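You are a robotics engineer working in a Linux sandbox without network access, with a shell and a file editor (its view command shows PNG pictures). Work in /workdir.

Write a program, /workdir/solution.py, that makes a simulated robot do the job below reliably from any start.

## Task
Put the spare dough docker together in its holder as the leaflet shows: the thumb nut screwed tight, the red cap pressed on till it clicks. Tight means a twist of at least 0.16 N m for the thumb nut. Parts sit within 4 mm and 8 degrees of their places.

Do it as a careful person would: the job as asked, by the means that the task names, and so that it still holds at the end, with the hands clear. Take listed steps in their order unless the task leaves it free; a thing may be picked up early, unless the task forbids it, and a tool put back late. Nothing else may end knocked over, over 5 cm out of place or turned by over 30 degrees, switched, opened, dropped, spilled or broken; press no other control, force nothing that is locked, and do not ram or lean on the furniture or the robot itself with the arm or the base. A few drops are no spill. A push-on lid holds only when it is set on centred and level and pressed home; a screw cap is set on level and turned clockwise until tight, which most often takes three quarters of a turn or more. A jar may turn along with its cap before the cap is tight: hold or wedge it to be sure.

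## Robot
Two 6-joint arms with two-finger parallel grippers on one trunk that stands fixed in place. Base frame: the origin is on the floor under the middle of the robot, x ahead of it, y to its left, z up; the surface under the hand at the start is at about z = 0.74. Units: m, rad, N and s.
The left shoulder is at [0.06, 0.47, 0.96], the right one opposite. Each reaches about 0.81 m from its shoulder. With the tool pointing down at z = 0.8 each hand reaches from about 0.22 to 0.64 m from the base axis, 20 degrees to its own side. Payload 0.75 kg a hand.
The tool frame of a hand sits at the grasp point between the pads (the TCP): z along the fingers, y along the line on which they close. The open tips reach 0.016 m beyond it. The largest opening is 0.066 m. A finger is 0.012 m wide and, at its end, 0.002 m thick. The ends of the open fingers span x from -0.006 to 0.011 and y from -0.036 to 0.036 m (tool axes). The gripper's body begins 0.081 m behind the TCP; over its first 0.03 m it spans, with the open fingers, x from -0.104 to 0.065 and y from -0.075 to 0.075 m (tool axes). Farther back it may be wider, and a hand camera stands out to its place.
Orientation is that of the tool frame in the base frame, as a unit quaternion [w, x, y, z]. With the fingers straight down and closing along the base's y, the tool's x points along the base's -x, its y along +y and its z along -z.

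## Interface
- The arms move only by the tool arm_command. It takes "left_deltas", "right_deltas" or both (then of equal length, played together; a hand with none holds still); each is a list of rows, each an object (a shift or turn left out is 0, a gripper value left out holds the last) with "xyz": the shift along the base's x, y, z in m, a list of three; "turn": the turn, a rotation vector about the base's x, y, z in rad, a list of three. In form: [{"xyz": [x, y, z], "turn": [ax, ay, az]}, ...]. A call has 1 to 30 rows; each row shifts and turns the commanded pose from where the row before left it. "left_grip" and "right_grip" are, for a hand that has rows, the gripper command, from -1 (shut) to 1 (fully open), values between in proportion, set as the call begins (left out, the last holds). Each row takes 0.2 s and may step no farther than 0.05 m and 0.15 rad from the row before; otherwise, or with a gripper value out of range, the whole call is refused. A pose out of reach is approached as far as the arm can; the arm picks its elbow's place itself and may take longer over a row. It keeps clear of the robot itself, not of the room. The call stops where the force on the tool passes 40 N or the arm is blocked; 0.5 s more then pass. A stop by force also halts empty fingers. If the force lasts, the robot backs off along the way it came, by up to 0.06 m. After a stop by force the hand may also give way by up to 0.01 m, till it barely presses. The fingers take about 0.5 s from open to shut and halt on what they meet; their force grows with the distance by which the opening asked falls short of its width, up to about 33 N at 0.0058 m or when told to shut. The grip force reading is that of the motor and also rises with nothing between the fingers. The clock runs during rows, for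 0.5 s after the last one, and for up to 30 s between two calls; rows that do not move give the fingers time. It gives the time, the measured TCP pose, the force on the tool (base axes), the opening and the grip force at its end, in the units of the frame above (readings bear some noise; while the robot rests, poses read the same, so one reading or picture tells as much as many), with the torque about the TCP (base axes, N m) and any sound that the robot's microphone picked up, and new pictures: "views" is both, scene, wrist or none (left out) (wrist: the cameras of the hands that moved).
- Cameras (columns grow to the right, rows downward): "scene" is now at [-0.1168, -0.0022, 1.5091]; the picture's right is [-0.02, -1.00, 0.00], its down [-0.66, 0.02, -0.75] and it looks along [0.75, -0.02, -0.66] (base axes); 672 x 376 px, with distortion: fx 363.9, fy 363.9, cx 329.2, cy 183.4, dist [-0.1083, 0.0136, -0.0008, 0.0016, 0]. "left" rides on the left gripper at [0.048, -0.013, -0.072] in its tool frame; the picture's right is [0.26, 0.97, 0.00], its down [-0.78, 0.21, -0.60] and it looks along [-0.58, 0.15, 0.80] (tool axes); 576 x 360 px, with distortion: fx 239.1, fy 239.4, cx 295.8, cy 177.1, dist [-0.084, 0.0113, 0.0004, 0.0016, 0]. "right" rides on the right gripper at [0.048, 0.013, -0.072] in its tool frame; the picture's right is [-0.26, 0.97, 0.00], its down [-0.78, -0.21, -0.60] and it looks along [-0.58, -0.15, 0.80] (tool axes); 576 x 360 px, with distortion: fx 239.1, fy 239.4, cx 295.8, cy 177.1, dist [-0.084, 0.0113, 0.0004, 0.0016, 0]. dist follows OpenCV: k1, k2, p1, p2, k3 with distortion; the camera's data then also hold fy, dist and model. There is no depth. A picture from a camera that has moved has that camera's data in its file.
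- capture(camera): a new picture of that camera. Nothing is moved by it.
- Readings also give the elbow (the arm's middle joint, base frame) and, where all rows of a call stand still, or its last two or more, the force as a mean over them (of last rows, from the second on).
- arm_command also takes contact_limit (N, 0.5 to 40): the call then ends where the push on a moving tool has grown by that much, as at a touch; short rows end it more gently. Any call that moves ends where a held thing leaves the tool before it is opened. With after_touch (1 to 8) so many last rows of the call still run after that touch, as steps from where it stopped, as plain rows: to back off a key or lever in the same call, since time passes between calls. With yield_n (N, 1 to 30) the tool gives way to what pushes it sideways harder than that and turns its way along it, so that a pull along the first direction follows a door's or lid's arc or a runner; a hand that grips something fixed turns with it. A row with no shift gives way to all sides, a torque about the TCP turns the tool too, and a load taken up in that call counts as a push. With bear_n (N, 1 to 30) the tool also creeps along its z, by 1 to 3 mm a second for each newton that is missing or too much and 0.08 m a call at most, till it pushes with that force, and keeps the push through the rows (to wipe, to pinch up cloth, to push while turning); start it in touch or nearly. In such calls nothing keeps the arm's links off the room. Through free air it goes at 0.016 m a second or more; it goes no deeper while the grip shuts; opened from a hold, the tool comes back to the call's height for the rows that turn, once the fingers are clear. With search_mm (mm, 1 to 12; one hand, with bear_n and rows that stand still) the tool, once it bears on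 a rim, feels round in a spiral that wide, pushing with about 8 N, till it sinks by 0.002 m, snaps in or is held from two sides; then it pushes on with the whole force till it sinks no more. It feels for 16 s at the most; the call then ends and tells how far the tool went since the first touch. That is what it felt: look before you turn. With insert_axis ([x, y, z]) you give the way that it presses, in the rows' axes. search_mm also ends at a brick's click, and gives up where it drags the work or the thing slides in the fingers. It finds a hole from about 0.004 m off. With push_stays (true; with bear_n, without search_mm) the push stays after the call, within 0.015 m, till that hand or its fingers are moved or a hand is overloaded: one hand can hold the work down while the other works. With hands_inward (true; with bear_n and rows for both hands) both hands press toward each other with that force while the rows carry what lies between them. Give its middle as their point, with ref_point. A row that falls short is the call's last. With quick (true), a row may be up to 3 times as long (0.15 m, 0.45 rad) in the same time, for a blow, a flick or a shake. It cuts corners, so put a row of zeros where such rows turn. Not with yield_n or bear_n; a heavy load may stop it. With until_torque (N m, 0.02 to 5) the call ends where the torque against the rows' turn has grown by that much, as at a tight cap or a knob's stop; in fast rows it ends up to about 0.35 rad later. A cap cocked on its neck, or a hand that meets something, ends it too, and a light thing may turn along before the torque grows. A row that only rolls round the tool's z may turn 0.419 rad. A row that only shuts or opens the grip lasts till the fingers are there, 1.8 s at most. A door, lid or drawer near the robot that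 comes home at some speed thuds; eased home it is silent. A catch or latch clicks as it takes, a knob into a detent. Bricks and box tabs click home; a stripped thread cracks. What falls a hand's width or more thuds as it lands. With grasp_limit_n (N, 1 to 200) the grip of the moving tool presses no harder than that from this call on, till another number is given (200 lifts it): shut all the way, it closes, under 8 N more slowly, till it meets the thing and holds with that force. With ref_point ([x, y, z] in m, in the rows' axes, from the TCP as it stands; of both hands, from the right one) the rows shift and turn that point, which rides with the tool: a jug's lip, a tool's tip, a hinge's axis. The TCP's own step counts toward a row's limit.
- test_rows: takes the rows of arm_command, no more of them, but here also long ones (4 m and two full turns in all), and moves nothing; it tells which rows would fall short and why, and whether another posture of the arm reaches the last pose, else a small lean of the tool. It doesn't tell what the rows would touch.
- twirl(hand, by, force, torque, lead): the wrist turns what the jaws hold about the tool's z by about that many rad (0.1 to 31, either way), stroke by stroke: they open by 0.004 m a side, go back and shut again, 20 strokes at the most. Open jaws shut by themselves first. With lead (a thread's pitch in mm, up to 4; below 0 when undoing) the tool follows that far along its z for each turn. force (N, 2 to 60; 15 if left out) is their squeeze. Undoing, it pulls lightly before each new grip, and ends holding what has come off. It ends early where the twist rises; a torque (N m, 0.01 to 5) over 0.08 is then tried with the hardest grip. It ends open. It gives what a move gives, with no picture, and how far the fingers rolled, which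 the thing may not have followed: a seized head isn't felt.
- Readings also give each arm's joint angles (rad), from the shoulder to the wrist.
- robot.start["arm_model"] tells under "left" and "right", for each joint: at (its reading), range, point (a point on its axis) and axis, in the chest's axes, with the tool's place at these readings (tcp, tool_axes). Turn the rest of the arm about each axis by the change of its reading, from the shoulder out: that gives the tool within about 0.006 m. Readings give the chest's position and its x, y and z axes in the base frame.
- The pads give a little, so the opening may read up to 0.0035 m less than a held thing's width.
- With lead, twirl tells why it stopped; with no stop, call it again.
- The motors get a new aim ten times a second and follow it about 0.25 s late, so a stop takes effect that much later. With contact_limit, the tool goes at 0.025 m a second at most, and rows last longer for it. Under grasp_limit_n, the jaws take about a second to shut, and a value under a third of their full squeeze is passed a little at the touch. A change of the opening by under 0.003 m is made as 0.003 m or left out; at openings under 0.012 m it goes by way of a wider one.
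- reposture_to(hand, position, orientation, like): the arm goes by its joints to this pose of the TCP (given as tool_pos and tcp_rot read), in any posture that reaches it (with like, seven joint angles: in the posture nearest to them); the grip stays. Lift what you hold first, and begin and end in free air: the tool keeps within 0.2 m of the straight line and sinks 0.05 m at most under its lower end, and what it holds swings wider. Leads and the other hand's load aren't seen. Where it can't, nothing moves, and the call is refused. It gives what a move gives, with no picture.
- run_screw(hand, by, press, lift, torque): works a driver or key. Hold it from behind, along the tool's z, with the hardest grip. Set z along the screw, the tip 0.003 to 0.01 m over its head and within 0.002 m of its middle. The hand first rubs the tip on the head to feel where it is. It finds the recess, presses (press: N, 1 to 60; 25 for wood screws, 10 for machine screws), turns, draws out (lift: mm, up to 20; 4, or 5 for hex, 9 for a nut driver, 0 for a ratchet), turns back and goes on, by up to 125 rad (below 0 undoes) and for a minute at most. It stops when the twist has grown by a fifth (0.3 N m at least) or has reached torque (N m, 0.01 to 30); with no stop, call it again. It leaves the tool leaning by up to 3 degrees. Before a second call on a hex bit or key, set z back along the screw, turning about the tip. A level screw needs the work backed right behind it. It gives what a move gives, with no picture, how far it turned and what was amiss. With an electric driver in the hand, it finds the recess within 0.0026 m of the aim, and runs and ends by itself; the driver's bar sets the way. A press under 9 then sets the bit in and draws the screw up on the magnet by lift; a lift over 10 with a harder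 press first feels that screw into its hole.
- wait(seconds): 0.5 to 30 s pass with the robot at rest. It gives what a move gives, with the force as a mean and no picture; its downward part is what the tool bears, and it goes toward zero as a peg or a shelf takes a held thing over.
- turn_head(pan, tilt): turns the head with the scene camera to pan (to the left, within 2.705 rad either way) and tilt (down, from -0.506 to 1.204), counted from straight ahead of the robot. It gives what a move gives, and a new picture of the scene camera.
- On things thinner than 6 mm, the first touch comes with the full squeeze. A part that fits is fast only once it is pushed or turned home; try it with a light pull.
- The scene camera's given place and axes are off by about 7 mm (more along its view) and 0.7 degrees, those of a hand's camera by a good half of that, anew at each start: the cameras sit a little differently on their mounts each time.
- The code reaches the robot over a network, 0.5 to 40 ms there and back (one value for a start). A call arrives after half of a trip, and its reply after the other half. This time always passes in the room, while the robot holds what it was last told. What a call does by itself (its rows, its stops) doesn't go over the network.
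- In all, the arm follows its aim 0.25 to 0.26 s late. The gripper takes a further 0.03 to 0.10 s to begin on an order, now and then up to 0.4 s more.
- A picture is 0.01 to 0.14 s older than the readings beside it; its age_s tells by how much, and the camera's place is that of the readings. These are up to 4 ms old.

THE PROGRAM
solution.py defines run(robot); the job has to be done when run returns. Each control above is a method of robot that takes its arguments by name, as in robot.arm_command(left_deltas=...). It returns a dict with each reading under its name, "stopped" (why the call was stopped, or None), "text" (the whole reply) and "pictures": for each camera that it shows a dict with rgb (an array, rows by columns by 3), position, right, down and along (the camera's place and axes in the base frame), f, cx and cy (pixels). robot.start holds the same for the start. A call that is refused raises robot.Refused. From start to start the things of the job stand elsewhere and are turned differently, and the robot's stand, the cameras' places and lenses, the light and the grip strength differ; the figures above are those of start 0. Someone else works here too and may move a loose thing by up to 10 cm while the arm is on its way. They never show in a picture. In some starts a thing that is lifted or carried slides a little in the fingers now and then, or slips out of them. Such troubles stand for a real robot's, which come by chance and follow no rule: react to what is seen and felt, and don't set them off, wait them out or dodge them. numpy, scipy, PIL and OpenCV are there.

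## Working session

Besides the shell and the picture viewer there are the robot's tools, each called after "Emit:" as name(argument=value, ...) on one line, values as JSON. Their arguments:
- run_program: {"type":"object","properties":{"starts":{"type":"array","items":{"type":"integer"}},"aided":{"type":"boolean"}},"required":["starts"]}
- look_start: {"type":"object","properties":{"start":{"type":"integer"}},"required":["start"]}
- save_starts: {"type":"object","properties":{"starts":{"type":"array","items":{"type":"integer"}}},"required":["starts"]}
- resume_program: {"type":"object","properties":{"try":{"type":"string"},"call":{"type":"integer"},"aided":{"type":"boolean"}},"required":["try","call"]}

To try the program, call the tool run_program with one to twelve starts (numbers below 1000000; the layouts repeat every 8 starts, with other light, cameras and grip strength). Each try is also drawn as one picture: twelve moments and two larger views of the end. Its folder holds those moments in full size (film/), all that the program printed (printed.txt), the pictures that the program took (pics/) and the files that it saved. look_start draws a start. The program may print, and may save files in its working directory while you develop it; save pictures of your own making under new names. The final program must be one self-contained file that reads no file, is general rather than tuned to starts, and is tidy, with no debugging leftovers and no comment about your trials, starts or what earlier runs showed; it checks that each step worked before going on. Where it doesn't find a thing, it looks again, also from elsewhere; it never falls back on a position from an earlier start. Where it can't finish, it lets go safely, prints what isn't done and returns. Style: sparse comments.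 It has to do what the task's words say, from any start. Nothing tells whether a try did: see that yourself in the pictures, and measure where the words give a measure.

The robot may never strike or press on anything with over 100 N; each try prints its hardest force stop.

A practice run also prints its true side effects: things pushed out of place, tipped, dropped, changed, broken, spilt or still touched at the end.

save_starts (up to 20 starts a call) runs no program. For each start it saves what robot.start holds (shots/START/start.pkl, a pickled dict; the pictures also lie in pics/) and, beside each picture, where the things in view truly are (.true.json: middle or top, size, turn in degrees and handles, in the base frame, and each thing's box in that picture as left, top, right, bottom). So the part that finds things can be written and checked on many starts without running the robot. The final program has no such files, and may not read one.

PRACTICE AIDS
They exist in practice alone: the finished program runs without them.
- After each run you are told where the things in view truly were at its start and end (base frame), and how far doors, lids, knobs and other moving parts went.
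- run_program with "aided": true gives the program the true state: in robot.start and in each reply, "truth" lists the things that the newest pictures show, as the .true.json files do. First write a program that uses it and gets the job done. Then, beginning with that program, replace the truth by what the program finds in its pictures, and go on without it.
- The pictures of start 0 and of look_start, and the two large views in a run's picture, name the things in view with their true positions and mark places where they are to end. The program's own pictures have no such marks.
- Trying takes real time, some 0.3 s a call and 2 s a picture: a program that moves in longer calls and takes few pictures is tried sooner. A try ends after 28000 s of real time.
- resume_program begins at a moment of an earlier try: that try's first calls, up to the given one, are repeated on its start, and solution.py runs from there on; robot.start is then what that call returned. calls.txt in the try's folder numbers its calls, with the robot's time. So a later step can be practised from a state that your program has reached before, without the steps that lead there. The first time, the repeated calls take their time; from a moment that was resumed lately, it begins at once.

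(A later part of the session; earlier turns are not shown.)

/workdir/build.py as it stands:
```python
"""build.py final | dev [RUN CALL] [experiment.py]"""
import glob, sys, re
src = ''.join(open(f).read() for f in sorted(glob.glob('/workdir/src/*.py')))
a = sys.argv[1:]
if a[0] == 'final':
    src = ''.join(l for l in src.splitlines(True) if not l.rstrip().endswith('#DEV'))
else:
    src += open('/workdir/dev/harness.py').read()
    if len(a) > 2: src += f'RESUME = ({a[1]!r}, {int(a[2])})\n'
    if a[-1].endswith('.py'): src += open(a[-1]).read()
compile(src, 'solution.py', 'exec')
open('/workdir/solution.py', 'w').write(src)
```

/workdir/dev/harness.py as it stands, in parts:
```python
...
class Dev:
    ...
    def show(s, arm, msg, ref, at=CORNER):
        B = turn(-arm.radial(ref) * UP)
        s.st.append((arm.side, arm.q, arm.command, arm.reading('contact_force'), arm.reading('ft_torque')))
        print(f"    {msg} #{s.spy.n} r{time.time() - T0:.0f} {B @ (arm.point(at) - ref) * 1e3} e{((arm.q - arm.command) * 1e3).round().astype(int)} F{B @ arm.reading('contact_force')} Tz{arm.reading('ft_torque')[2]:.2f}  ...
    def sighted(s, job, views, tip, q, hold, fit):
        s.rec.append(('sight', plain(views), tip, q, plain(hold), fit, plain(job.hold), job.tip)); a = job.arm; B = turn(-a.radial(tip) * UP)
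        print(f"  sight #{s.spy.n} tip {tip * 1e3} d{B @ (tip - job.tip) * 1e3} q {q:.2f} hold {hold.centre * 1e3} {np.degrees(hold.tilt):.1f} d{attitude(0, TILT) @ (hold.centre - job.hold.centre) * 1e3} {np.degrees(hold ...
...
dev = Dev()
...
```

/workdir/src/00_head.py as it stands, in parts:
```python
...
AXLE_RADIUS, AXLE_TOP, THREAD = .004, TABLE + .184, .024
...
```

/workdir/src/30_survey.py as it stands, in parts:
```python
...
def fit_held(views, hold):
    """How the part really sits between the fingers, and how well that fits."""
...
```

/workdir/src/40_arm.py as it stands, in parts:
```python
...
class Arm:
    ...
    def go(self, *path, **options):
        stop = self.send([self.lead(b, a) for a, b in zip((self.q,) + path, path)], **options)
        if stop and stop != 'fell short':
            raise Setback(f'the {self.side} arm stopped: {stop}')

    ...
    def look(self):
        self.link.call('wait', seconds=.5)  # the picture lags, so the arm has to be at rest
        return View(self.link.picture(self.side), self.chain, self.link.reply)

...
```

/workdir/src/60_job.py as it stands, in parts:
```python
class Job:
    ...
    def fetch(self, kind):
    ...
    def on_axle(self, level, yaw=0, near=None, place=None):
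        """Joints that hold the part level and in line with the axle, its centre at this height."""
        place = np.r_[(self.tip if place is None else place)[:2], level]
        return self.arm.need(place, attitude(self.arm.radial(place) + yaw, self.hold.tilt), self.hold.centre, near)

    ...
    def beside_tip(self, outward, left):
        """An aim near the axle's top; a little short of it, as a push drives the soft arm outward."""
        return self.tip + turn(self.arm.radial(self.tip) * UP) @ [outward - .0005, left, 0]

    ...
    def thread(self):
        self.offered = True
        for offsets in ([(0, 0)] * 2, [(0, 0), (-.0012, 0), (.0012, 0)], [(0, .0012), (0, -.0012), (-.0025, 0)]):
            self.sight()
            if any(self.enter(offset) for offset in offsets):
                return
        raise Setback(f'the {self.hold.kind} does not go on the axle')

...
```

```bash
cd /workdir; cat dev/stats.py; python3 dev/stats.py 028 | tail -30
```

```text
"""stats.py RUNGLOB: insertion and grasp statistics from printed.txt"""
import sys,glob,re,numpy as np
np.set_printoptions(precision=2,suppress=True,linewidth=190)
def vec(s): return np.array(s.split(),float)
S={}
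for f in sorted(sum((glob.glob(f'/workdir/runs/{g}*/printed.txt') for g in sys.argv[1:]),[])):
    cur=None
    for l in open(f):
        m=re.match(r'== (\d+) (\w+)',l)
        if m: cur=dict(f=f.split('/')[-2],n=m[1],above=[],enter=[],lower=[],sight=[],shut=[],sink=[],side=''); S.setdefault(m[2],[]).append(cur)
        if cur is None: continue
        m=re.match(r'\s+(above|enter|lower|shut|sink).*#\d+ r\d+ \[(.*?)\] e\[.*?\] F\[(.*?)\]',l)
        if m: cur[m[1]].append(np.r_[vec(m[2]),vec(m[3])])
        m=re.match(r'\s+sight #\d+ tip.*? d\[(.*?)\] q (\S+) hold.*? d\[(.*?)\] (\S+) q (\S+)',l)
        if m: cur['sight'].append(np.r_[vec(m[1]),float(m[2]),vec(m[3]),float(m[4]),float(m[5])])
for k,L in S.items():
    L=[c for c in L if c['enter']]
    print(k,len(L),'tries',np.bincount([len(c['above']) for c in L]),'sinks',np.bincount([len(c['enter']) for c in L]), [(c['f'][-2:],c['n'],len(c['above'])) for c in L if len(c['above'])>1])
    for key,i in (('sink',-1),('shut',0),('sight',0),('enter',-1),('lower',0),('lower',-1)):
        X=np.array([c[key][i] for c in L if c[key]])
        if len(X): print(f'   {key:6}',X.mean(0),'sd',X.std(0),*(['min q',X[:,[3,8]].min(0)] if key=='sight' else []))
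   sight  [-0.42 -0.   -0.35  0.82  0.42 -0.04  0.37 -0.51  0.86] sd [1.01 1.09 0.62 0.07 0.79 0.05 0.63 0.6  0.05] min q [0.72 0.75]
   enter  [-0.5  -0.1  -6.6  -1.1  -0.04  1.14] sd [0.32 0.41 1.52 1.99 0.67 0.81]
   lower  [-1.15 -0.35 54.98  1.6   0.07  2.25] sd [ 0.63  0.49 55.35  1.36  0.59  0.61]
   lower  [-0.5   0.12 -0.64 -1.02  0.23  2.49] sd [0.43 0.63 1.05 3.59 0.61 0.76]
wheel 72 tries [ 0 71  1] sinks [ 0 71  0  1] [('03', '9', 2)]
   sink   [-0.19 -0.07 -0.33  0.64  0.04 -0.08] sd [0.71 0.59 0.57 2.43 0.56 2.4 ]
   shut   [-0.08 -0.08 -0.05  0.6  -0.03  0.02] sd [0.81 0.84 0.68 1.02 0.5  0.6 ]
   sight  [-0.07 -0.29  0.14  0.86  0.19  0.    0.26 -0.15  0.74] sd [1.5  1.23 0.61 0.07 0.48 0.05 0.56 0.48 0.08] min q [0.62 0.48]
   enter  [-0.84  0.21 -7.71 -1.85  0.02  0.72] sd [0.6  0.46 2.12 3.01 0.52 0.75]
   lower  [-1.67  0.68 53.12  0.95  0.1   1.6 ] sd [ 0.46  0.65 32.19  0.89  0.58  0.56]
   lower  [-0.97  0.64 -0.81 -0.94 -0.16  3.66] sd [0.58 0.67 0.84 3.16 0.55 1.14]
spacer 60 tries [ 0 59  1] sinks [ 0 50  9  1] [('09', '4', 2)]
   sink   [-0.08  0.11 -0.15 -1.59  0.02  3.33] sd [0.59 0.53 0.39 1.72 0.55 1.55]
   shut   [0.38 0.09 0.4  0.34 0.01 0.01] sd [0.87 0.88 0.63 1.02 0.59 0.54]
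   sight  [ 0.02 -0.06 -0.08  0.81  0.56 -0.05  0.17 -0.21  0.89] sd [1.19 1.28 0.61 0.09 0.57 0.07 0.5  0.27 0.05] min q [0.58 0.73]
   enter  [-0.58 -0.14 -6.56 -0.77 -0.07  1.2 ] sd [0.47 0.44 1.31 1.68 0.55 0.67]
   lower  [-1.08 -0.28 55.13  1.73 -0.17  2.01] sd [ 0.58  0.73 26.5   1.13  0.53  0.61]
   lower  [-0.56  0.06 -0.26  0.69  0.21  2.74] sd [0.68 0.86 1.2  2.62 0.59 0.98]
nut 12 tries [0 9 0 1 0 2] sinks [0 5 4 0 0 1 0 0 0 2] [('05', '13', 3), ('08', '13', 5), ('09', '13', 5)]
   sink   [-0.06  0.03  0.12 -2.84 -0.16  3.84] sd [0.62 0.49 0.24 2.71 0.65 2.12]
   shut   [ 0.57  0.29  0.59 -0.12  0.04 -0.1 ] sd [0.81 0.92 0.54 1.16 0.53 0.31]
   sight  [-0.18 -0.31  0.08  0.77  0.79 -0.06  0.12 -0.07  0.84] sd [0.49 0.36 0.23 0.07 0.39 0.09 0.23 0.14 0.03] min q [0.62 0.79]
   enter  [-0.06 -0.03 -6.49  0.04  0.07  1.61] sd [0.28 0.38 0.77 0.69 0.51 0.54]
   lower  [-0.63 -0.08 -0.76  2.47  0.24  2.43] sd [0.33 0.48 1.27 1.53 0.7  1.26]
   lower  [-0.63 -0.08 -0.76  2.47  0.24  2.43] sd [0.33 0.48 1.27 1.53 0.7  1.26]
cap 12 tries [ 0 11  0  0  0  1] sinks [ 0 10  1  0  0  0  0  0  0  1] [('08', '14', 5)]
   sink   [ 0.02 -0.08 -0.23 -1.15 -0.11  3.38] sd [0.3  0.54 0.29 1.32 0.59 1.28]
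   shut   [ 0.18 -0.14  0.17  0.49  0.33 -0.01] sd [0.82 0.77 0.58 0.94 0.65 0.86]
   sight  [ 2.47  1.07 -0.27  0.81  0.14 -0.03  0.23 -0.32  0.95] sd [1.32 1.48 0.32 0.06 0.41 0.06 0.55 0.33 0.04] min q [0.69 0.83]
   enter  [-0.57 -0.17 -6.58 -1.62 -0.12  1.94] sd [0.34 0.47 1.1  2.23 0.5  0.84]
```

```bash
cd /workdir; for s in 108 109 105; do echo "--- $s"; sed -n '/== 13 nut/,/seated/p' runs/028_start$s/printed.txt | grep -E 'sight|above|enter' | sed 's/ r[0-9]* / /; s/ e\[[^]]*\]//; s/ Tz.*//' | cut -c1-140 | head -18; done; echo; sed -n '/== 14 cap/,/seated/p' runs/028_start108/printed.txt | grep -E 'sight|above|enter' | sed 's/ r[0-9]* / /; s/ e\[[^]]*\]//; s/ Tz.*//' | cut -c1-140; echo; grep -h -B2 -A2 CAUGHT runs/02[3-6]*/printed.txt | sed 's/ r[0-9]* / /; s/ e\[[^]]*\]//; s/ Tz.*//' | cut -c1-100 | head -40
```

```text
--- 108
  sight #583 tip [528.8 -76.5 923.7] d[-0.6 -0.2  0.4] q 0.62 hold [ 5.1 -0.1 13.3] 47.8 d[ 1.1 -0.1 -0.1] 0.0 q 0.81 
    above #586 [ 0.7 -0.1  7.4] F[2.  0.  0.9]
    enter #587 [ 0.1 -0.4 -1.3] F[0.  0.  4.4]
    enter #588 [ 0.7 -0.  -2. ] F[ 1.2 -1.   3.1]
    above #596 [-0.1 -0.4  7.5] F[ 2.2 -0.5  0.6]
    enter #597 [-0.1 -0.1 -1.3] F[-3.2 -0.3  4.4]
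    enter #598 [ 0.3 -0.1 -1.8] F[-1.9 -0.1  5.1]
  sight #605 tip [529.4 -76.  923.5] d[ 0.9  0.  -0.2] q 0.81 hold [ 5.  -0.2 13.4] 46.8 d[ 0.1 -0.   0.1] -1.0 q 0.80 
    above #607 [-0.1 -0.1  9.2] F[ 4.5 -0.1  0.4]
    enter #608 [-0.7 -0.3 -1. ] F[-2.  -0.8  2.8]
    enter #609 [-0.5 -0.4 -1.5] F[-1.5 -0.2  3.6]
    above #612 [ 0.3 -0.3  8. ] F[ 2.  -0.3 -0.2]
    enter #613 [-0.1 -0.2 -0.8] F[-0.8 -0.4  3.9]
    enter #614 [ 0.5 -0.2 -1.6] F[-0.9  0.6  5.9]
    above #618 [0.7 0.5 9.7] F[ 3.2 -0.1  0.2]
    enter #619 [-0.7  0.9 -6.3] F[-0.   0.4  1.3]
--- 109
  sight #617 tip [538.2 -65.6 922.9] d[-0.4 -1.   0.2] q 0.81 hold [ 5.  -0.2 12.9] 47.5 d[ 0.6 -0.2 -0. ] -0.0 q 0.82 
    above #622 [ 0.7 -0.1 10. ] F[2.8 0.1 0.5]
    enter #623 [-0.3 -0.3 -1. ] F[0.7 0.4 3. ]
    enter #624 [-0.2 -0.4 -1.3] F[ 2.1 -0.2  4.5]
    above #629 [0.5 0.4 9.7] F[ 0.2 -0.2 -0.5]
    enter #630 [-0.1 -0.  -0.9] F[-0.4 -0.2  3.2]
    enter #631 [ 0.3 -0.2 -1.4] F[-2.2  0.2  5. ]
  sight #638 tip [538.  -65.8 923.2] d[-0.3  0.   0.2] q 0.72 hold [ 5.  -0.2 12.9] 47.2 d[ 0. -0.  0.] -0.3 q 0.80 
    above #643 [ 0.3 -0.2  9.2] F[3.4 0.6 0.3]
    enter #644 [-0.1 -0.6 -0.9] F[-2.4 -0.1  3.6]
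    enter #645 [ 0.3 -0.6 -1.3] F[-4.2  0.3  4.2]
    above #653 [ 0.1 -0.4  9.3] F[ 3.6 -0.2 -0.6]
    enter #654 [-0.4 -0.7 -0.3] F[-1.4 -0.1  4.8]
    enter #655 [-0.2 -0.7 -0.3] F[-2.7 -0.4  5.5]
    above #661 [ 0.1 -0.1  7.8] F[ 3.4 -0.3  0.7]
    enter #662 [-0.2 -0.3 -5.9] F[-0.7 -0.6  1. ]
--- 105
  sight #611 tip [527.9  21.7 926.4] d[-0.5 -0.   0.2] q 0.69 hold [ 4.4 -0.1 13.2] 46.7 d[ 1.5 -0.1  0.7] -0.4 q 0.83 
    above #614 [-0.3  0.4  3.9] F[ 1.2 -0.5 -0.4]
    enter #615 [-0.3  1.2 -0.9] F[-5.2  2.1  5. ]
    enter #616 [ 0.7  1.7 -0.9] F[-3.5  0.   5.1]
    above #620 [-0.1  0.2  4.9] F[ 1.6 -0.7 -0.8]
    enter #621 [ 0.1  1.2 -1. ] F[-6.1  0.4  5.9]
    enter #622 [ 0.7  1.7 -1. ] F[-3.4  0.2  6.4]
  sight #629 tip [528.8  26.1 925.9] d[ 3.8  2.4 -0.5] q 0.80 hold [ 4.2 -0.1 13.3] 46.3 d[ 0.3 -0.   0.1] -0.5 q 0.81 
    above #632 [ 0.5 -0.1  7.1] F[ 4.3 -0.6  0.7]
    enter #633 [ 0.  -0.4 -6.8] F[-0.8  0.9  1.2]

  sight #767 tip [529.  -74.4 923.9] d[1.  1.4 0.4] q 0.84 hold [ 3.4 -0.2 11.6] 47.2 d[-0.8 -0.2  0.1] 0.1 q 0.97 
    above #773 [ 0.  -0.1  6.3] F[ 3.2 -0.4  0.6]
    enter #774 [ 0.5  1.3 -1.1] F[-3.3  0.4  4.9]
    enter #775 [ 1.2  0.7 -1.8] F[-3.  -0.8  6.3]
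    above #778 [ 0.4 -0.2  8.6] F[ 3.9 -0.4  0.1]
    enter #779 [-0.3  0.2 -0.9] F[-2.4 -0.5  3.9]
    enter #780 [-0.4  0.2 -1. ] F[-1.9  0.7  6.3]
  sight #787 tip [529.5 -74.5 923.8] d[ 0.3 -0.4 -0.2] q 0.85 hold [ 3.3 -0.2 11.4] 47.0 d[-0.1 -0.   0.1] -0.1 q 0.98 
    above #790 [-0.2  0.1  7.2] F[ 3.3 -0.1 -0.4]
    enter #791 [-0.6  0.4 -0.6] F[-2.9 -0.6  5.2]
    enter #792 [-0.2  0.5 -0.9] F[-3.5 -1.9  5.6]
    above #797 [0.5 0.3 8.3] F[1.7 1.1 0.8]
    enter #798 [ 0.1 -0.  -0.6] F[-2.7 -0.1  5. ]
    enter #799 [ 0.9  1.1 -0.8] F[-3.1  0.7  6.1]
    above #804 [-0.   0.2  7.9] F[ 0.5  0.9 -1.4]
    enter #805 [-0.6 -0.8 -7.7] F[-2.4  0.3  0.4]

    enter #351 [-0.4  0.4 -6.7] F[ 1.7 -1.2  0.7]
    lower #352 [ 1.   0.5 55.5] F[-6.4  0.3 12.9]
    CAUGHT #353 [ 0.3 -0.  56.2] F[ 1.3  0.5 -2.8]
    lower #354 [-2.9  1.9 46. ] F[1.9 0.6 1.2]
    lower #355 [-2.1  0.9 12. ] F[1.1 0.4 1.6]
--
    enter #286 [-1.2  0.3 -6.5] F[-1.1  0.1  1.4]
    lower #287 [ 0.2  0.2 74. ] F[-6.5 -0.5 10.4]
    CAUGHT #288 [-0.7  0.6 77.4] F[ 5.2 -0.5 -1.5]
    lower #289 [-2.3  1.2 64.3] F[ 1.3 -0.1  1.5]
    lower #290 [-2.5  0.8 32.1] F[ 1.5 -0.7  1.8]
--
    enter #204 [-1.3  0.1 -6.7] F[-3.8 -0.   3. ]
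    lower #205 [  1.2  -0.5 116.8] F[-9.4  0.8 13.1]
    CAUGHT #206 [  0.8  -0.5 117. ] F[ 1.6 -0.1 -3.1]
    lower #207 [ -2.5   1.8 101.2] F[ 0.8 -0.3  1.3]
    lower #208 [-2.6  1.7 68.8] F[3.  1.6 0.6]
```

```bash
cd /workdir; cat > dev/x9.py <<'E'
def x_catch(job):
    job.fetch('wheel'); job.thread()
    arm, at = job.arm, job.hold.centre
    ref = np.r_[job.tip[:2], AXLE_TOP - THREAD + .005]
    for off in [(0, 0), (.001, 0), (.002, 0), (.001, .001), (.001, -.001), (0, .001), (0, -.001), (-.001, 0), (0, 0)]:
        print('OFFSET', off)
        place = job.beside_tip(*off)
        try:
            for z in (.006, .002, -.001, -.004, -.007):
                arm.go(job.on_axle(ref[2] + z, place=place), step=.008)
                dev.show(arm, f'z{z * 1e3:.0f}', ref, at)
        finally:
            V = [arm.look()]; hold, fit = fit_held(V, job.hold); dev.sighted(job, V, job.tip, 0, hold, fit)
        arm.go(job.on_axle(ref[2] + .012, place=job.beside_tip(0, 0)), step=.008)
EXPERIMENT = x_catch
E
python3 build.py dev 028_start105 103 dev/x9.py
```

```text
(no output)
```

Emit:
resume_program(try="028_start105", call=103, aided=true)

```text
start 105: the program ran to its end; ended at 159 s after 35 calls; force stops 0; side effects: furador frame is still touched; picture: runs/029_start105/film.png
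truly, at the start (base frame, m): brass bush middle [0.647, -0.11, 0.744], turned -117.0 degrees; spiked wheel middle [0.453, 0.054, 0.745], turned -116.0 degrees; wheel spacer middle [0.438, -0.064, 0.744], turned -87.0 degrees; spiked wheel middle [0.463, 0.176, 0.745], turned -105.0 degrees; wheel spacer middle [0.381, -0.038, 0.744], turned -103.0 degrees; spiked wheel middle [0.478, 0.386, 0.745], turned -43.0 degrees; wheel spacer middle [0.391, -0.153, 0.744], turned -60.0 degrees; spiked wheel middle [0.58, 0.123, 0.745], turned -75.0 degrees; wheel spacer middle [0.5, -0.108, 0.744], turned -34.0 degrees; spiked wheel middle [0.586, 0.241, 0.745], turned -38.0 degrees; wheel spacer middle [0.55, -0.087, 0.744], turned -78.0 degrees; spiked wheel middle [0.583, 0.391, 0.745], turned -50.0 degrees; brass bush middle [0.597, -0.043, 0.744], turned -88.0 degrees; thumb nut middle [0.522, -0.32, 0.746], turned -118.0 degrees; axle cap middle [0.6, -0.242, 0.748], turned -68.0 degrees; docker frame middle [0.625, 0.03, 0.838], turned -90.0 degrees
truly, at the end (base frame, m): brass bush middle [0.647, -0.11, 0.744], turned -117.0 degrees; spiked wheel middle [0.535, 0.031, 0.79], turned -117.0 degrees; wheel spacer middle [0.438, -0.064, 0.744], turned -87.0 degrees; spiked wheel middle [0.463, 0.176, 0.745], turned -105.0 degrees; wheel spacer middle [0.381, -0.038, 0.744], turned -103.0 degrees; spiked wheel middle [0.478, 0.386, 0.745], turned -43.0 degrees; wheel spacer middle [0.391, -0.153, 0.744], turned -60.0 degrees; spiked wheel middle [0.58, 0.123, 0.745], turned -75.0 degrees; wheel spacer middle [0.5, -0.108, 0.744], turned -34.0 degrees; spiked wheel middle [0.586, 0.241, 0.745], turned -38.0 degrees; wheel spacer middle [0.55, -0.087, 0.744], turned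 -78.0 degrees; spiked wheel middle [0.583, 0.391, 0.745], turned -50.0 degrees; thumb nut middle [0.522, -0.32, 0.746], turned -118.0 degrees; axle cap middle [0.6, -0.242, 0.748], turned -68.0 degrees; docker frame middle [0.625, 0.03, 0.838], turned -90.0 degrees; dough docker leaflet middle [0.805, 0.3, 0.873], turned -105.0 degrees
                                                                                                                                                                                                                                                                                                                                                                                                                                                                                                                                                                                                                                                                                                                                                                                                                                                                                                                                                                                                                                                                                                                                                                                                                                                                                                                                                                                                                                                                                                                                                                                                                                                                                                                                                                                                                                                                                                                                                                                                                                                                                                                                             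                                                                                                                                                                                                                                                                   
FAILED at 1: Setback('the left arm stopped: stopped in row 2 (left hand): the held thing left the tool; the commanded pose is now the measured one') calls 138 clock 158.5 real 34
```

```bash
cd /workdir; head -22 runs/029_start105/printed.txt | cut -c1-190; tail -4 runs/029_start105/calls.txt | cut -c1-250; grep -n '^13[5-8]' runs/028_start105/calls.txt | cut -c1-200
```

```text
  lying #112 left [447.   51.5 746.4] d[-1.1  1.3  1.4] lean 0 q 0.76 yaw 7 clr 4 T[ 6.   2.5 -1.4] yaw -116.0 tilt 0
    trimmed #113 r89 [ 4.4  0.4 11.1] e[ 2  8 14 -9 -5  8] F[-4.2 -0.9  1.2] Tz0.03 w44.0
    sink #114 r90 [ 0.2 -0.4 -1.2] e[  1   7   6 -15   2  17] F[-1.  -0.4  2.1] Tz0.02 w44.0
    shut #117 r93 [ 0.1 -0.9 -1.3] e[ 0 20  5 -9  5  7] F[ 0.7 -0.9  0.5] Tz0.00 w32.9
    carried True #120 r98 [-1.4  1.2 32. ] e[ 0  5 19  0 -1  0] F[-4.1 -0.6 -1.3] Tz0.00 w32.9
  sight #126 tip [529.3  27.4 924.4] d[-2.   2.7  0.7] q 0.81 hold [ 8.9 -0.  15.6] 47.5 d[ 0.5 -0.  -0. ] -0.2 q 0.81 T[ 5.7  2.  -0.8] yaw -121.0 tilt 0
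    above #130 r106 [-0.2 -0.2  8.6] e[ 0 21  6  3 10 -3] F[-1.2 -0.8 -1.4] Tz-0.04 w32.9
    enter #131 r107 [-0.9 -0.7 -7. ] e[1 7 5 2 2 0] F[-2.   0.8  1.1] Tz0.04 w32.9
OFFSET (0, 0)
    z6 #132 r108 [-2.  -0.2  2. ] e[-1  8 -2 -5 13  2] F[0.4 0.3 2.1] Tz-0.06 w32.9
    z2 #133 r110 [-1.9 -0.  -1.7] e[  1   6   2  14   6 -13] F[0.6 0.5 1.8] Tz-0.03 w32.9
    z-1 #134 r111 [-0.9  0.  -3. ] e[-2  6 16  1  5 -4] F[-3.1 -0.2  0.3] Tz0.00 w32.9
    z-4 #135 r112 [-1.5 -0.  -7.3] e[ 3  7  1 -4  6  3] F[1.  0.1 1.8] Tz-0.01 w32.9
   ! 136 arm_command ['heard: thud', 'stopped in row 2 (left hand): the held thing left the tool; the commanded pose is now the measured one'] [528.7  31.2 915.6]
  sight #138 tip [529.3  27.4 924.4] d[0. 0. 0.] q 0.00 hold [ 6.1  0.  14.6] 47.1 d[1.1 0.  2.8] -0.4 q 0.27 T[   5.6    4.5 -108.9] yaw -117.0 tilt 0
Traceback (most recent call last):
  File "solution.py", line 1480, in run
    try: (EXPERIMENT or Job.work)(job)
         ~~~~~~~~~~~~~~~~~~~~~~~~^^^^^
  File "solution.py", line 1497, in x_catch
    arm.go(job.on_axle(ref[2] + z, place=place), step=.008)
    ~~~~~~^^^^^^^^^^^^^^^^^^^^^^^^^^^^^^^^^^^^^^^^^^^^^^^^^
135 156.0 s arm_command
136 157.5 s arm_command
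137 158.5 s wait
138 158.5 s capture
135:135 155.6 s arm_command
136:136 156.5 s arm_command
137:137 158.3 s arm_command
138:138 159.8 s arm_command
```

```bash
cd /workdir; echo 'LIMIT = 4500' >> dev/x7.py; python3 build.py dev dev/x7.py
```

```text
(no output)
```

Emit:
run_program(starts=[72,73,74,75,76,77], aided=true)

```text
start 72: the program ran to its end; ended at 1797 s after 1552 calls; force stops 0; side effects: none; picture: runs/030_start72/film.png
truly, at the start (base frame, m): spiked wheel middle [0.421, 0.05, 0.745], turned -72.0 degrees; wheel spacer middle [0.48, -0.126, 0.744], turned -65.0 degrees; spiked wheel middle [0.421, 0.158, 0.745], turned -59.0 degrees; spiked wheel middle [0.475, 0.254, 0.745], turned -92.0 degrees; wheel spacer middle [0.518, -0.361, 0.744], turned -82.0 degrees; spiked wheel middle [0.525, 0.021, 0.745], turned -48.0 degrees; wheel spacer middle [0.535, -0.207, 0.744], turned -79.0 degrees; spiked wheel middle [0.563, 0.134, 0.745], turned -75.0 degrees; wheel spacer middle [0.59, -0.275, 0.744], turned -83.0 degrees; spiked wheel middle [0.6, 0.237, 0.745], turned -36.0 degrees; brass bush middle [0.607, -0.228, 0.744], turned -76.0 degrees; thumb nut middle [0.356, -0.3, 0.746], turned -129.0 degrees; axle cap middle [0.547, -0.299, 0.748], turned -114.0 degrees; docker frame middle [0.626, -0.07, 0.838], turned -90.0 degrees
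truly, at the end (base frame, m): brass bush middle [0.535, -0.072, 0.883], turned -90.0 degrees; spiked wheel middle [0.536, -0.071, 0.809], turned 159.0 degrees; wheel spacer middle [0.536, -0.072, 0.856], turned -164.0 degrees; spiked wheel middle [0.536, -0.071, 0.827], turned -170.0 degrees; spiked wheel middle [0.535, -0.072, 0.865], turned 179.0 degrees; wheel spacer middle [0.535, -0.072, 0.837], turned -7.0 degrees; spiked wheel middle [0.535, -0.071, 0.79], turned -75.0 degrees; spiked wheel middle [0.651, 0.001, 0.748], turned 36.0 degrees; wheel spacer middle [0.535, -0.072, 0.874], turned -75.0 degrees; spiked wheel middle [0.535, -0.072, 0.846], turned -51.0 degrees; thumb nut middle [0.555, -0.199, 0.746], turned -21.0 degrees; docker frame middle [0.626, -0.07, 0.838], turned -89.0 degrees
                                                                                                                                                                                                                                                                                                                                                                                                                                                                                                                                                                                                                                                                                                                                                                                                                                                                                                                                                                                                                                                                                                                                                                                                                                                                                                                                                                                                                                                                                                                                                                                                                                              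                                                                                                                                                                                                                                                                                                                                                                                                                                                                                                                                                                                                                                                                                                                                                                                                                                                                                                              
DONE calls 1552 clock 1796.8 real 1859

start 73: the program ran to its end; ended at 1762 s after 1418 calls; force stops 0; side effects: none; picture: runs/030_start73/film.png
truly, at the start (base frame, m): brass bush middle [0.647, -0.11, 0.744], turned -117.0 degrees; spiked wheel middle [0.453, 0.054, 0.745], turned -116.0 degrees; wheel spacer middle [0.438, -0.065, 0.744], turned -87.0 degrees; spiked wheel middle [0.463, 0.176, 0.745], turned -105.0 degrees; wheel spacer middle [0.381, -0.038, 0.744], turned -103.0 degrees; spiked wheel middle [0.478, 0.386, 0.745], turned -43.0 degrees; wheel spacer middle [0.391, -0.153, 0.744], turned -60.0 degrees; spiked wheel middle [0.58, 0.123, 0.745], turned -75.0 degrees; wheel spacer middle [0.5, -0.108, 0.744], turned -34.0 degrees; spiked wheel middle [0.586, 0.241, 0.745], turned -38.0 degrees; wheel spacer middle [0.55, -0.088, 0.744], turned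 -78.0 degrees; spiked wheel middle [0.583, 0.391, 0.745], turned -50.0 degrees; brass bush middle [0.597, -0.043, 0.744], turned -88.0 degrees; thumb nut middle [0.522, -0.32, 0.746], turned -118.0 degrees; axle cap middle [0.6, -0.242, 0.748], turned -68.0 degrees; docker frame middle [0.626, 0.03, 0.838], turned -90.0 degrees
truly, at the end (base frame, m): spiked wheel middle [0.534, 0.029, 0.846], turned -178.0 degrees; spiked wheel middle [0.534, 0.029, 0.79], turned -115.0 degrees; spiked wheel middle [0.534, 0.029, 0.865], turned 52.0 degrees; spiked wheel middle [0.534, 0.029, 0.884], turned 32.0 degrees; spiked wheel middle [0.535, 0.029, 0.809], turned -178.0 degrees; spiked wheel middle [0.534, 0.029, 0.827], turned -90.0 degrees; thumb nut middle [0.498, -0.096, 0.746], turned 16.0 degrees; dough docker leaflet middle [0.805, 0.3, 0.873], turned -105.0 degrees
                                                                                                                                                                                                                                                                                                                                                                                                                                                                                                                                                                                                                                                                                                                                                                                                                                                                                                                                                                                                                                                                                                                                                                                                                                                                                                                                                                                                                                                                                                                                                                       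                                                                                                                                                                                                                                                                                                                                                                                                                                                                                                                                                                                                                                                                                                                                                                                                                                                                                                                                                                                     
DONE calls 1418 clock 1761.7 real 1864

start 74: the program ran to its end; ended at 1908 s after 1590 calls; force stops 0; side effects: none; picture: runs/030_start74/film.png
truly, at the start (base frame, m): brass bush middle [0.467, 0.029, 0.744], turned -51.0 degrees; spiked wheel middle [0.449, 0.152, 0.745], turned -50.0 degrees; wheel spacer middle [0.54, -0.201, 0.744], turned -104.0 degrees; spiked wheel middle [0.467, 0.251, 0.745], turned -53.0 degrees; wheel spacer middle [0.423, -0.099, 0.744], turned -69.0 degrees; spiked wheel middle [0.405, 0.363, 0.745], turned -57.0 degrees; wheel spacer middle [0.529, -0.296, 0.744], turned -84.0 degrees; spiked wheel middle [0.68, 0.198, 0.745], turned -61.0 degrees; wheel spacer middle [0.515, -0.05, 0.744], turned -96.0 degrees; spiked wheel middle [0.586, 0.199, 0.745], turned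 -59.0 degrees; wheel spacer middle [0.444, -0.047, 0.744], turned -45.0 degrees; spiked wheel middle [0.613, 0.326, 0.745], turned -20.0 degrees; brass bush middle [0.653, -0.098, 0.744], turned -82.0 degrees; thumb nut middle [0.362, -0.185, 0.746], turned -107.0 degrees; axle cap middle [0.644, -0.313, 0.748], turned -66.0 degrees; docker frame middle [0.626, 0.03, 0.838], turned -90.0 degrees
truly, at the end (base frame, m): spiked wheel middle [0.535, 0.029, 0.79], turned 59.0 degrees; wheel spacer middle [0.535, 0.028, 0.874], turned -100.0 degrees; spiked wheel middle [0.535, 0.029, 0.827], turned 154.0 degrees; spiked wheel middle [0.535, 0.029, 0.846], turned -87.0 degrees; spiked wheel middle [0.534, 0.028, 0.865], turned 0.0 degrees; spiked wheel middle [0.534, 0.029, 0.809], turned 153.0 degrees; spiked wheel middle [0.741, 0.176, 0.745], turned 142.0 degrees; thumb nut middle [0.408, -0.041, 0.746], turned -96.0 degrees; axle cap middle [0.509, -0.052, 0.748], turned -40.0 degrees
                                                                                                                                                                                                                                                                                                                                                                                                                                                                                                                                                                                                                                                                                                                                                                                                                                                                                                                                                                                                                                                                                                                                                                                                                                                                                                                                                                                                                                             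                                                                                                                                                                                                                                                                                                                                                                                                                                                                                                                                                                                                                                                                                                                                                                                                                                                                                                                                                                                                                                                                                                               
DONE calls 1590 clock 1908.0 real 1901

start 75: the program ran to its end; ended at 1852 s after 1547 calls; force stops 0; side effects: none; picture: runs/030_start75/film.png
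truly, at the start (base frame, m): brass bush middle [0.527, -0.029, 0.744], turned -101.0 degrees; spiked wheel middle [0.419, 0.128, 0.745], turned -104.0 degrees; wheel spacer middle [0.583, -0.196, 0.744], turned -107.0 degrees; spiked wheel middle [0.446, 0.261, 0.745], turned -94.0 degrees; wheel spacer middle [0.49, -0.118, 0.744], turned -109.0 degrees; spiked wheel middle [0.361, 0.281, 0.745], turned -43.0 degrees; wheel spacer middle [0.397, -0.189, 0.744], turned -67.0 degrees; spiked wheel middle [0.512, 0.139, 0.745], turned -77.0 degrees; wheel spacer middle [0.485, -0.056, 0.744], turned -61.0 degrees; spiked wheel middle [0.638, 0.197, 0.745], turned -74.0 degrees; wheel spacer middle [0.426, -0.057, 0.744], turned -42.0 degrees; spiked wheel middle [0.589, 0.382, 0.745], turned -47.0 degrees; brass bush middle [0.663, -0.17, 0.744], turned -100.0 degrees; thumb nut middle [0.525, -0.24, 0.746], turned -93.0 degrees; axle cap middle [0.557, -0.147, 0.748], turned -86.0 degrees; docker frame middle [0.626, 0.03, 0.838], turned -90.0 degrees
truly, at the end (base frame, m): spiked wheel middle [0.534, 0.029, 0.809], turned -86.0 degrees; wheel spacer middle [0.534, 0.028, 0.875], turned -107.0 degrees; spiked wheel middle [0.534, 0.028, 0.827], turned -111.0 degrees; spiked wheel middle [0.534, 0.028, 0.865], turned -120.0 degrees; spiked wheel middle [0.535, 0.029, 0.79], turned 125.0 degrees; spiked wheel middle [0.534, 0.028, 0.846], turned -126.0 degrees; spiked wheel middle [0.207, 0.338, 0.745], turned -14.0 degrees; brass bush middle [0.752, -0.137, 0.744], turned -99.0 degrees; thumb nut middle [0.474, -0.07, 0.746], turned -88.0 degrees; axle cap middle [0.431, -0.077, 0.748], turned 32.0 degrees
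                                                                                                                                                                                                                                                                                                                                                                                                                                                                                                                                                                                                                                                                                                                                                                                                                                                                                                                                                                                                                                                                                                                                                                                                                                                                                                                                                                                                                                                                                                                                                                                                                                                                                                                                                                                                                                                                                                                                                                                                                                                                                                                                                                                                                                                                                                                                                                                                                                                                                                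                                                            
DONE calls 1547 clock 1852.3 real 1840

start 76: the program ran to its end; ended at 2481 s after 2097 calls; force stops 0; side effects: furador wheel on the floor; picture: runs/030_start76/film.png
truly, at the start (base frame, m): brass bush middle [0.607, -0.146, 0.744], turned -80.0 degrees; spiked wheel middle [0.428, 0.047, 0.745], turned -95.0 degrees; wheel spacer middle [0.468, -0.086, 0.744], turned -97.0 degrees; spiked wheel middle [0.426, 0.132, 0.745], turned -56.0 degrees; wheel spacer middle [0.467, -0.274, 0.744], turned -92.0 degrees; spiked wheel middle [0.473, 0.275, 0.745], turned -71.0 degrees; wheel spacer middle [0.395, -0.199, 0.744], turned -107.0 degrees; spiked wheel middle [0.671, 0.095, 0.745], turned -68.0 degrees; wheel spacer middle [0.517, -0.198, 0.744], turned -61.0 degrees; spiked wheel middle [0.527, 0.11, 0.745], turned -42.0 degrees; wheel spacer middle [0.666, -0.158, 0.744], turned -79.0 degrees; spiked wheel middle [0.607, 0.237, 0.745], turned -35.0 degrees; brass bush middle [0.578, -0.223, 0.744], turned -97.0 degrees; thumb nut middle [0.577, -0.325, 0.746], turned -80.0 degrees; axle cap middle [0.687, -0.236, 0.748], turned -102.0 degrees; docker frame middle [0.626, -0.07, 0.838], turned -90.0 degrees
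truly, at the end (base frame, m): brass bush middle [0.535, -0.072, 0.883], turned -12.0 degrees; spiked wheel middle [0.534, -0.071, 0.79], turned -79.0 degrees; wheel spacer middle [0.534, -0.071, 0.856], turned -26.0 degrees; spiked wheel middle [0.534, -0.07, 0.809], turned 89.0 degrees; wheel spacer middle [0.535, -0.071, 0.837], turned -75.0 degrees; spiked wheel middle [0.534, -0.072, 0.865], turned 86.0 degrees; spiked wheel middle [0.535, -0.071, 0.827], turned -91.0 degrees; wheel spacer middle [0.534, -0.072, 0.874], turned -94.0 degrees; spiked wheel middle [0.534, -0.072, 0.846], turned 148.0 degrees; thumb nut middle [0.568, -0.173, 0.746], turned -148.0 degrees; axle cap middle [0.555, -0.223, 0.748], turned -113.0 degrees; docker frame middle [0.625, -0.07, 0.838], turned -89.0 degrees
                                                                                                                                                                                                                                                                                                                                                                                                                                                                                                                                                                                                                                                                                                                                                                                                                                                                                                                                                                                                                                                                                                                                                                                                                                                                                                                                                                                                                                                                                                                                                                                                                                                  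                                                                                                                                                                                                                                                                                                                                                                                                                                                                                                                                                                                                                                                                                                                                                                                                                                                                                                          
DONE calls 2097 clock 2481.4 real 2404

start 77: the program ran to its end; ended at 2270 s after 2073 calls; force stops 0; side effects: furador spacer on the floor; picture: runs/030_start77/film.png
truly, at the start (base frame, m): brass bush middle [0.615, -0.198, 0.744], turned -68.0 degrees; spiked wheel middle [0.4, -0.062, 0.745], turned -100.0 degrees; wheel spacer middle [0.527, -0.137, 0.744], turned -114.0 degrees; spiked wheel middle [0.451, 0.126, 0.745], turned -83.0 degrees; wheel spacer middle [0.478, -0.182, 0.744], turned -114.0 degrees; spiked wheel middle [0.393, 0.228, 0.745], turned -60.0 degrees; wheel spacer middle [0.513, -0.339, 0.744], turned -69.0 degrees; spiked wheel middle [0.518, 0.027, 0.745], turned -62.0 degrees; wheel spacer middle [0.637, -0.268, 0.744], turned -67.0 degrees; spiked wheel middle [0.545, 0.158, 0.745], turned -21.0 degrees; wheel spacer middle [0.563, -0.237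, 0.744], turned -75.0 degrees; spiked wheel middle [0.542, 0.265, 0.745], turned -18.0 degrees; brass bush middle [0.695, -0.258, 0.744], turned -91.0 degrees; thumb nut middle [0.599, -0.441, 0.746], turned -100.0 degrees; axle cap middle [0.656, -0.377, 0.748], turned -70.0 degrees; docker frame middle [0.626, -0.07, 0.838], turned -90.0 degrees
truly, at the end (base frame, m): brass bush middle [0.669, -0.129, 0.748], turned -126.0 degrees; spiked wheel middle [0.534, -0.07, 0.79], turned -96.0 degrees; spiked wheel middle [0.534, -0.071, 0.809], turned -154.0 degrees; spiked wheel middle [0.534, -0.071, 0.827], turned -63.0 degrees; spiked wheel middle [0.534, -0.071, 0.846], turned -92.0 degrees; wheel spacer middle [0.534, -0.072, 0.856], turned -62.0 degrees; spiked wheel middle [0.67, 0.005, 0.745], turned 108.0 degrees; spiked wheel middle [0.776, 0.079, 0.748], turned 113.0 degrees; thumb nut middle [0.518, -0.31, 0.746], turned -84.0 degrees; axle cap middle [0.677, -0.144, 0.748], turned 1.0 degrees; dough docker leaflet middle [0.784, 0.249, 0.873], turned -101.0 degrees; docker frame middle [0.625, -0.07, 0.838], turned -89.0 degrees
                                                                                                                                                                                                                                                                                                                                                                                                                                                                                                                                                                                                                                                                                                                                                                                                                                                                                                                                                                                                                                                                                                                                                                                                                                                                               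                                                                                                                                                                                                                                                                                                                                                                                                                                                                                                                                                                                                                                                                                                                                                                                                                                                                                                                                                                                                                                                                                                                                                                                                                                                                             
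DONE calls 2073 clock 2269.5 real 2064
```

```bash
cd /workdir; for f in runs/030*/printed.txt; do echo "$(echo $f | cut -c15-16): drops $(grep -c 'SETBACK DROP' $f) laid $(grep -c '    laid' $f)"; grep 'GAVE UP' $f | cut -c1-100; done; cat runs/030*/printed.txt | grep SETBACK | grep -v DROP | cut -c1-70 | sort | uniq -c | sort -rn; cat dev/story.py
```

```text
72: drops 14 laid 2
GAVE UP wheel the wheel was not found within reach
73: drops 14 laid 2
GAVE UP bush the bush was not found within reach
74: drops 14 laid 3
GAVE UP wheel the wheel was not found within reach
75: drops 14 laid 4
GAVE UP wheel the wheel was not found within reach
GAVE UP bush the bush was not found within reach
76: drops 14 laid 6
GAVE UP wheel the wheel was not found within reach
77: drops 14 laid 1
GAVE UP wheel the wheel was not found within reach
GAVE UP spacer the spacer was not found within reach
GAVE UP wheel the wheel was not found within reach
GAVE UP bush the bush lies askew
GAVE UP cap the cap was not found within reach
     48 SETBACK the wheel was not found within reach
     14 SETBACK the bush was not found within reach
     10 SETBACK the bush lies askew
      7 SETBACK the spacer was not found within reach
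      7 SETBACK the cap was not found within reach
      4 SETBACK the spacer lies askew
      4 SETBACK the spacer has to be laid flat
      4 SETBACK the cap lies askew
      3 SETBACK the cap has to be laid flat
      2 SETBACK the nut is not where it was
      2 SETBACK the bush has to be laid flat
      1 SETBACK the right arm stopped: stopped in row 4 (right hand): the held
      1 SETBACK the right arm stopped: stopped in row 12 (right hand): the hel
      1 SETBACK the right arm cannot reach there
      1 SETBACK the nut lies askew
      1 SETBACK the nut has to be laid flat
      1 SETBACK the left arm stopped: stopped in row 3 (left hand): the held t
      1 SETBACK the left arm stopped: stopped in row 11 (left hand): the held 
      1 SETBACK the left arm stopped: stopped in row 10 (left hand): the held 
      1 SETBACK the left arm stopped: stopped in row 1 (left hand): the held t
      1 SETBACK the bush is not where it was
import sys,re,glob
for d in sorted(glob.glob(f'/workdir/runs/{sys.argv[1]}*')):
    print('#####',d[-11:]); cur=None; out=[]
    def flush():
        t=' '.join(out)
        if cur and (len(sys.argv)>2 or len(re.findall(r'\|',t))>1 or 'GAVE' in t or re.search(r'L(?:[5-9]|\d\d)',t)): print(cur,t[:420])
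    for l in open(d+'/printed.txt'):
        if m:=re.match(r'== (\d+) (\w+)',l):
            if m.group(1)+m.group(2)!=cur: flush(); out=[]; cur=m.group(1)+m.group(2)
        elif m:=re.match(r'SETBACK (.*)',l):
            t=re.sub(r'the (bush|wheel|spacer|nut|cap) ','',m.group(1)); t='DROP' if t.startswith('DROP') else re.sub(r'.*(left the tool|passed its limit).*',r'\1',t); out.append('|'+t.replace('was not found within reach','NF').replace('is not where it was','GONE'))
        elif m:=re.search(r'lying #(\d+) .*?\[(.*?)\] .* lean (\d+) q (\S+)',l):
            out.append(f"#{m.group(1)}({','.join(str(round(float(x))) for x in m.group(2).split())} L{m.group(3)} q{m.group(4)[1:]})")
        elif m:=re.search(r'STRAY \w+ (\w+) \[(.*?)\] .* tilt (\d+)',l):
            out.append(f"T{m.group(1)[0]}[{','.join(str(round(float(x))) for x in m.group(2).split())} t{m.group(3)}]")
        elif 'GAVE UP' in l: out.append('GAVE'); flush(); cur=None
    flush()
```

```bash
cd /workdir; python3 dev/story.py 030 | grep -E '####|GAVE|cannot|nut' | cut -c1-520; grep -E 'GAVE' -B12 runs/030_start73/printed.txt | grep -E 'STRAY|stray' | tail -3; grep 'STRAY brass' runs/030_start73/printed.txt
```

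```text
##### 030_start72
11wheel |NF |NF |NF |NF |NF |NF |NF |NF GAVE
##### 030_start73
12bush #1110(580,-52,749 L89 q.82) |lies askew |NF #1170(577,-50,750 L89 q.80) |lies askew |NF #1230(580,-52,749 L89 q.85) |lies askew #1242(580,-52,749 L89 q.87) |the right arm cannot reach there #1300(580,-52,749 L90 q.84) |lies askew |NF GAVE
##### 030_start74
11wheel |NF #1007(741,181,745 L0 q.72) |NF #1066(741,181,745 L0 q.74) |NF #1125(742,180,744 L0 q.70) |NF #1184(741,181,745 L0 q.72) |NF #1243(741,181,745 L0 q.76) |NF #1302(740,181,745 L0 q.73) |NF #1361(741,181,745 L0 q.72) |NF GAVE
##### 030_start75
11wheel Ts[534,28,874 t179] Tw[534,28,865 t1] #922(577,392,744 L0 q.75) |DROP Tw[207,338,745 t180] |NF |NF |NF |NF |NF |NF |NF GAVE
11bush |NF |NF |NF |NF |NF |NF |NF |NF GAVE
##### 030_start76
11wheel |NF |NF |NF |NF |NF |NF |NF |NF GAVE
12nut #1757(569,-328,746 L0 q.88) |DROP Tn[566,-254,755 t90] #1826(559,-262,750 L0 q.22) |GONE #1838(572,-638,746 L0 q.01) |GONE #1896(558,-257,755 L90 q.87) |lies askew #1908(558,-256,755 L90 q.85) |has to be laid flat Tn[488,-252,746 t0] #1979(480,-254,746 L0 q.90)
##### 030_start77
9wheel #717(553,13,745 L0 q.74) |DROP Tw[776,79,748 t180] |NF |NF |NF |NF |NF |NF |NF GAVE
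9spacer #1076(478,-165,744 L0 q.94) |DROP |NF |NF |NF |NF |NF |NF |NF GAVE
9wheel |NF |NF |NF |NF |NF |NF |NF |NF GAVE
9bush #1775(693,-126,744 L0 q.89) |DROP Tb[669,-128,748 t90] #1798(672,-123,748 L89 q.81) |lies askew |NF #1858(672,-123,748 L90 q.82) |lies askew |NF #1918(673,-121,748 L90 q.81) |lies askew |NF #1978(672,-122,748 L90 q.81) |lies askew GAVE
10cap Tn[518,-310,746 t0] #2046(660,-372,748 L0 q.98) |DROP Tc[677,-144,748 t0] |NF |NF |NF |NF |NF |NF |NF GAVE
   stray bush [598.   2. 751.] 0.61
   stray bush [582.  46. 751.] 0.56
   stray bush [582.   0. 751.] 0.52
  STRAY brass bush [585. -45. 748.] yaw -162.0 tilt 90
```

```bash
cd /workdir; for f in runs/02[2348]*/printed.txt; do grep '    press ' $f | tail -1 | sed 's/.*press \([0-9]*\) .*F\[\(.*\)\] Tz.*/\1 \2/' | awk '{printf "%s:%s ", $1, $4}'; done; echo; python3 build.py final; cmp solution.py bak/final_a.py && echo same; grep -nE 'dev\b|DEV|print\(|open\(' solution.py; grep -n '#' solution.py
```

```text
24:21. 32:28.7 20:16.5 24:20.1 20:15.9 28:26.7 28:23. 20:16.3 16:14. 20:15.4 20:14.3 16:11.3 20:15.6 20:15.7 20:14.3 20:15. 16:12.6 32:28.7 16:13.6 20:17.1 20:14.8 20:15.2 28:25.4 24:19.5 20:15. 32:28.2 24:20.1 16:11.4 24:19.3 24:22.8 20:17.4 28:22.8 16:11.8 
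same
1373:        print(f"Stopped: {trouble}. Not done: {', '.join(ORDER[job.done:])}.")
1375:        print('The docker is together: the nut is tight and the cap has clicked.')
22:FINE = (2, 1.2, .8, .8)  # how many pixels a close fit looks for edges, round by round
23:CORNER = np.array([.0086, 0, .016])  # the fingertips' lower corner, in tool axes
35:Hold = namedtuple('Hold', 'kind centre tilt')  # centre in tool axes; the tool's tilt that holds it level
121:        self.errors = np.zeros(14)  # joint zeros, camera turn, camera shift, lean of the arm's foot
730:                # The robot rounds each row, so round here and carry the remainder.
783:        self.link.call('wait', seconds=.5)  # the picture lags, so the arm has to be at rest
848:    # Middle along the handle, half length, half width and top of the plate, the block, the cheeks with the handle.
926:    # Swinging aside should take the hand back rather than on, so that the part stays in the picture.
971:    # Where the left hand looks at the table from (x, y, z, azimuth, tilt); the right hand mirrors it.
982:        self.offered = False  # whether the next part has been over the axle and so may be on it
1065:        # No other part may follow one that was lost over the axle till that one has been found.
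1095:        # The table stops the fingers beside a small part; too deep on a wheel, they would wedge between its spikes.
1168:        level = max(level, AXLE_TOP - .1 / np.cos(self.hold.tilt))  # keeps the gripper's body off the axle
```

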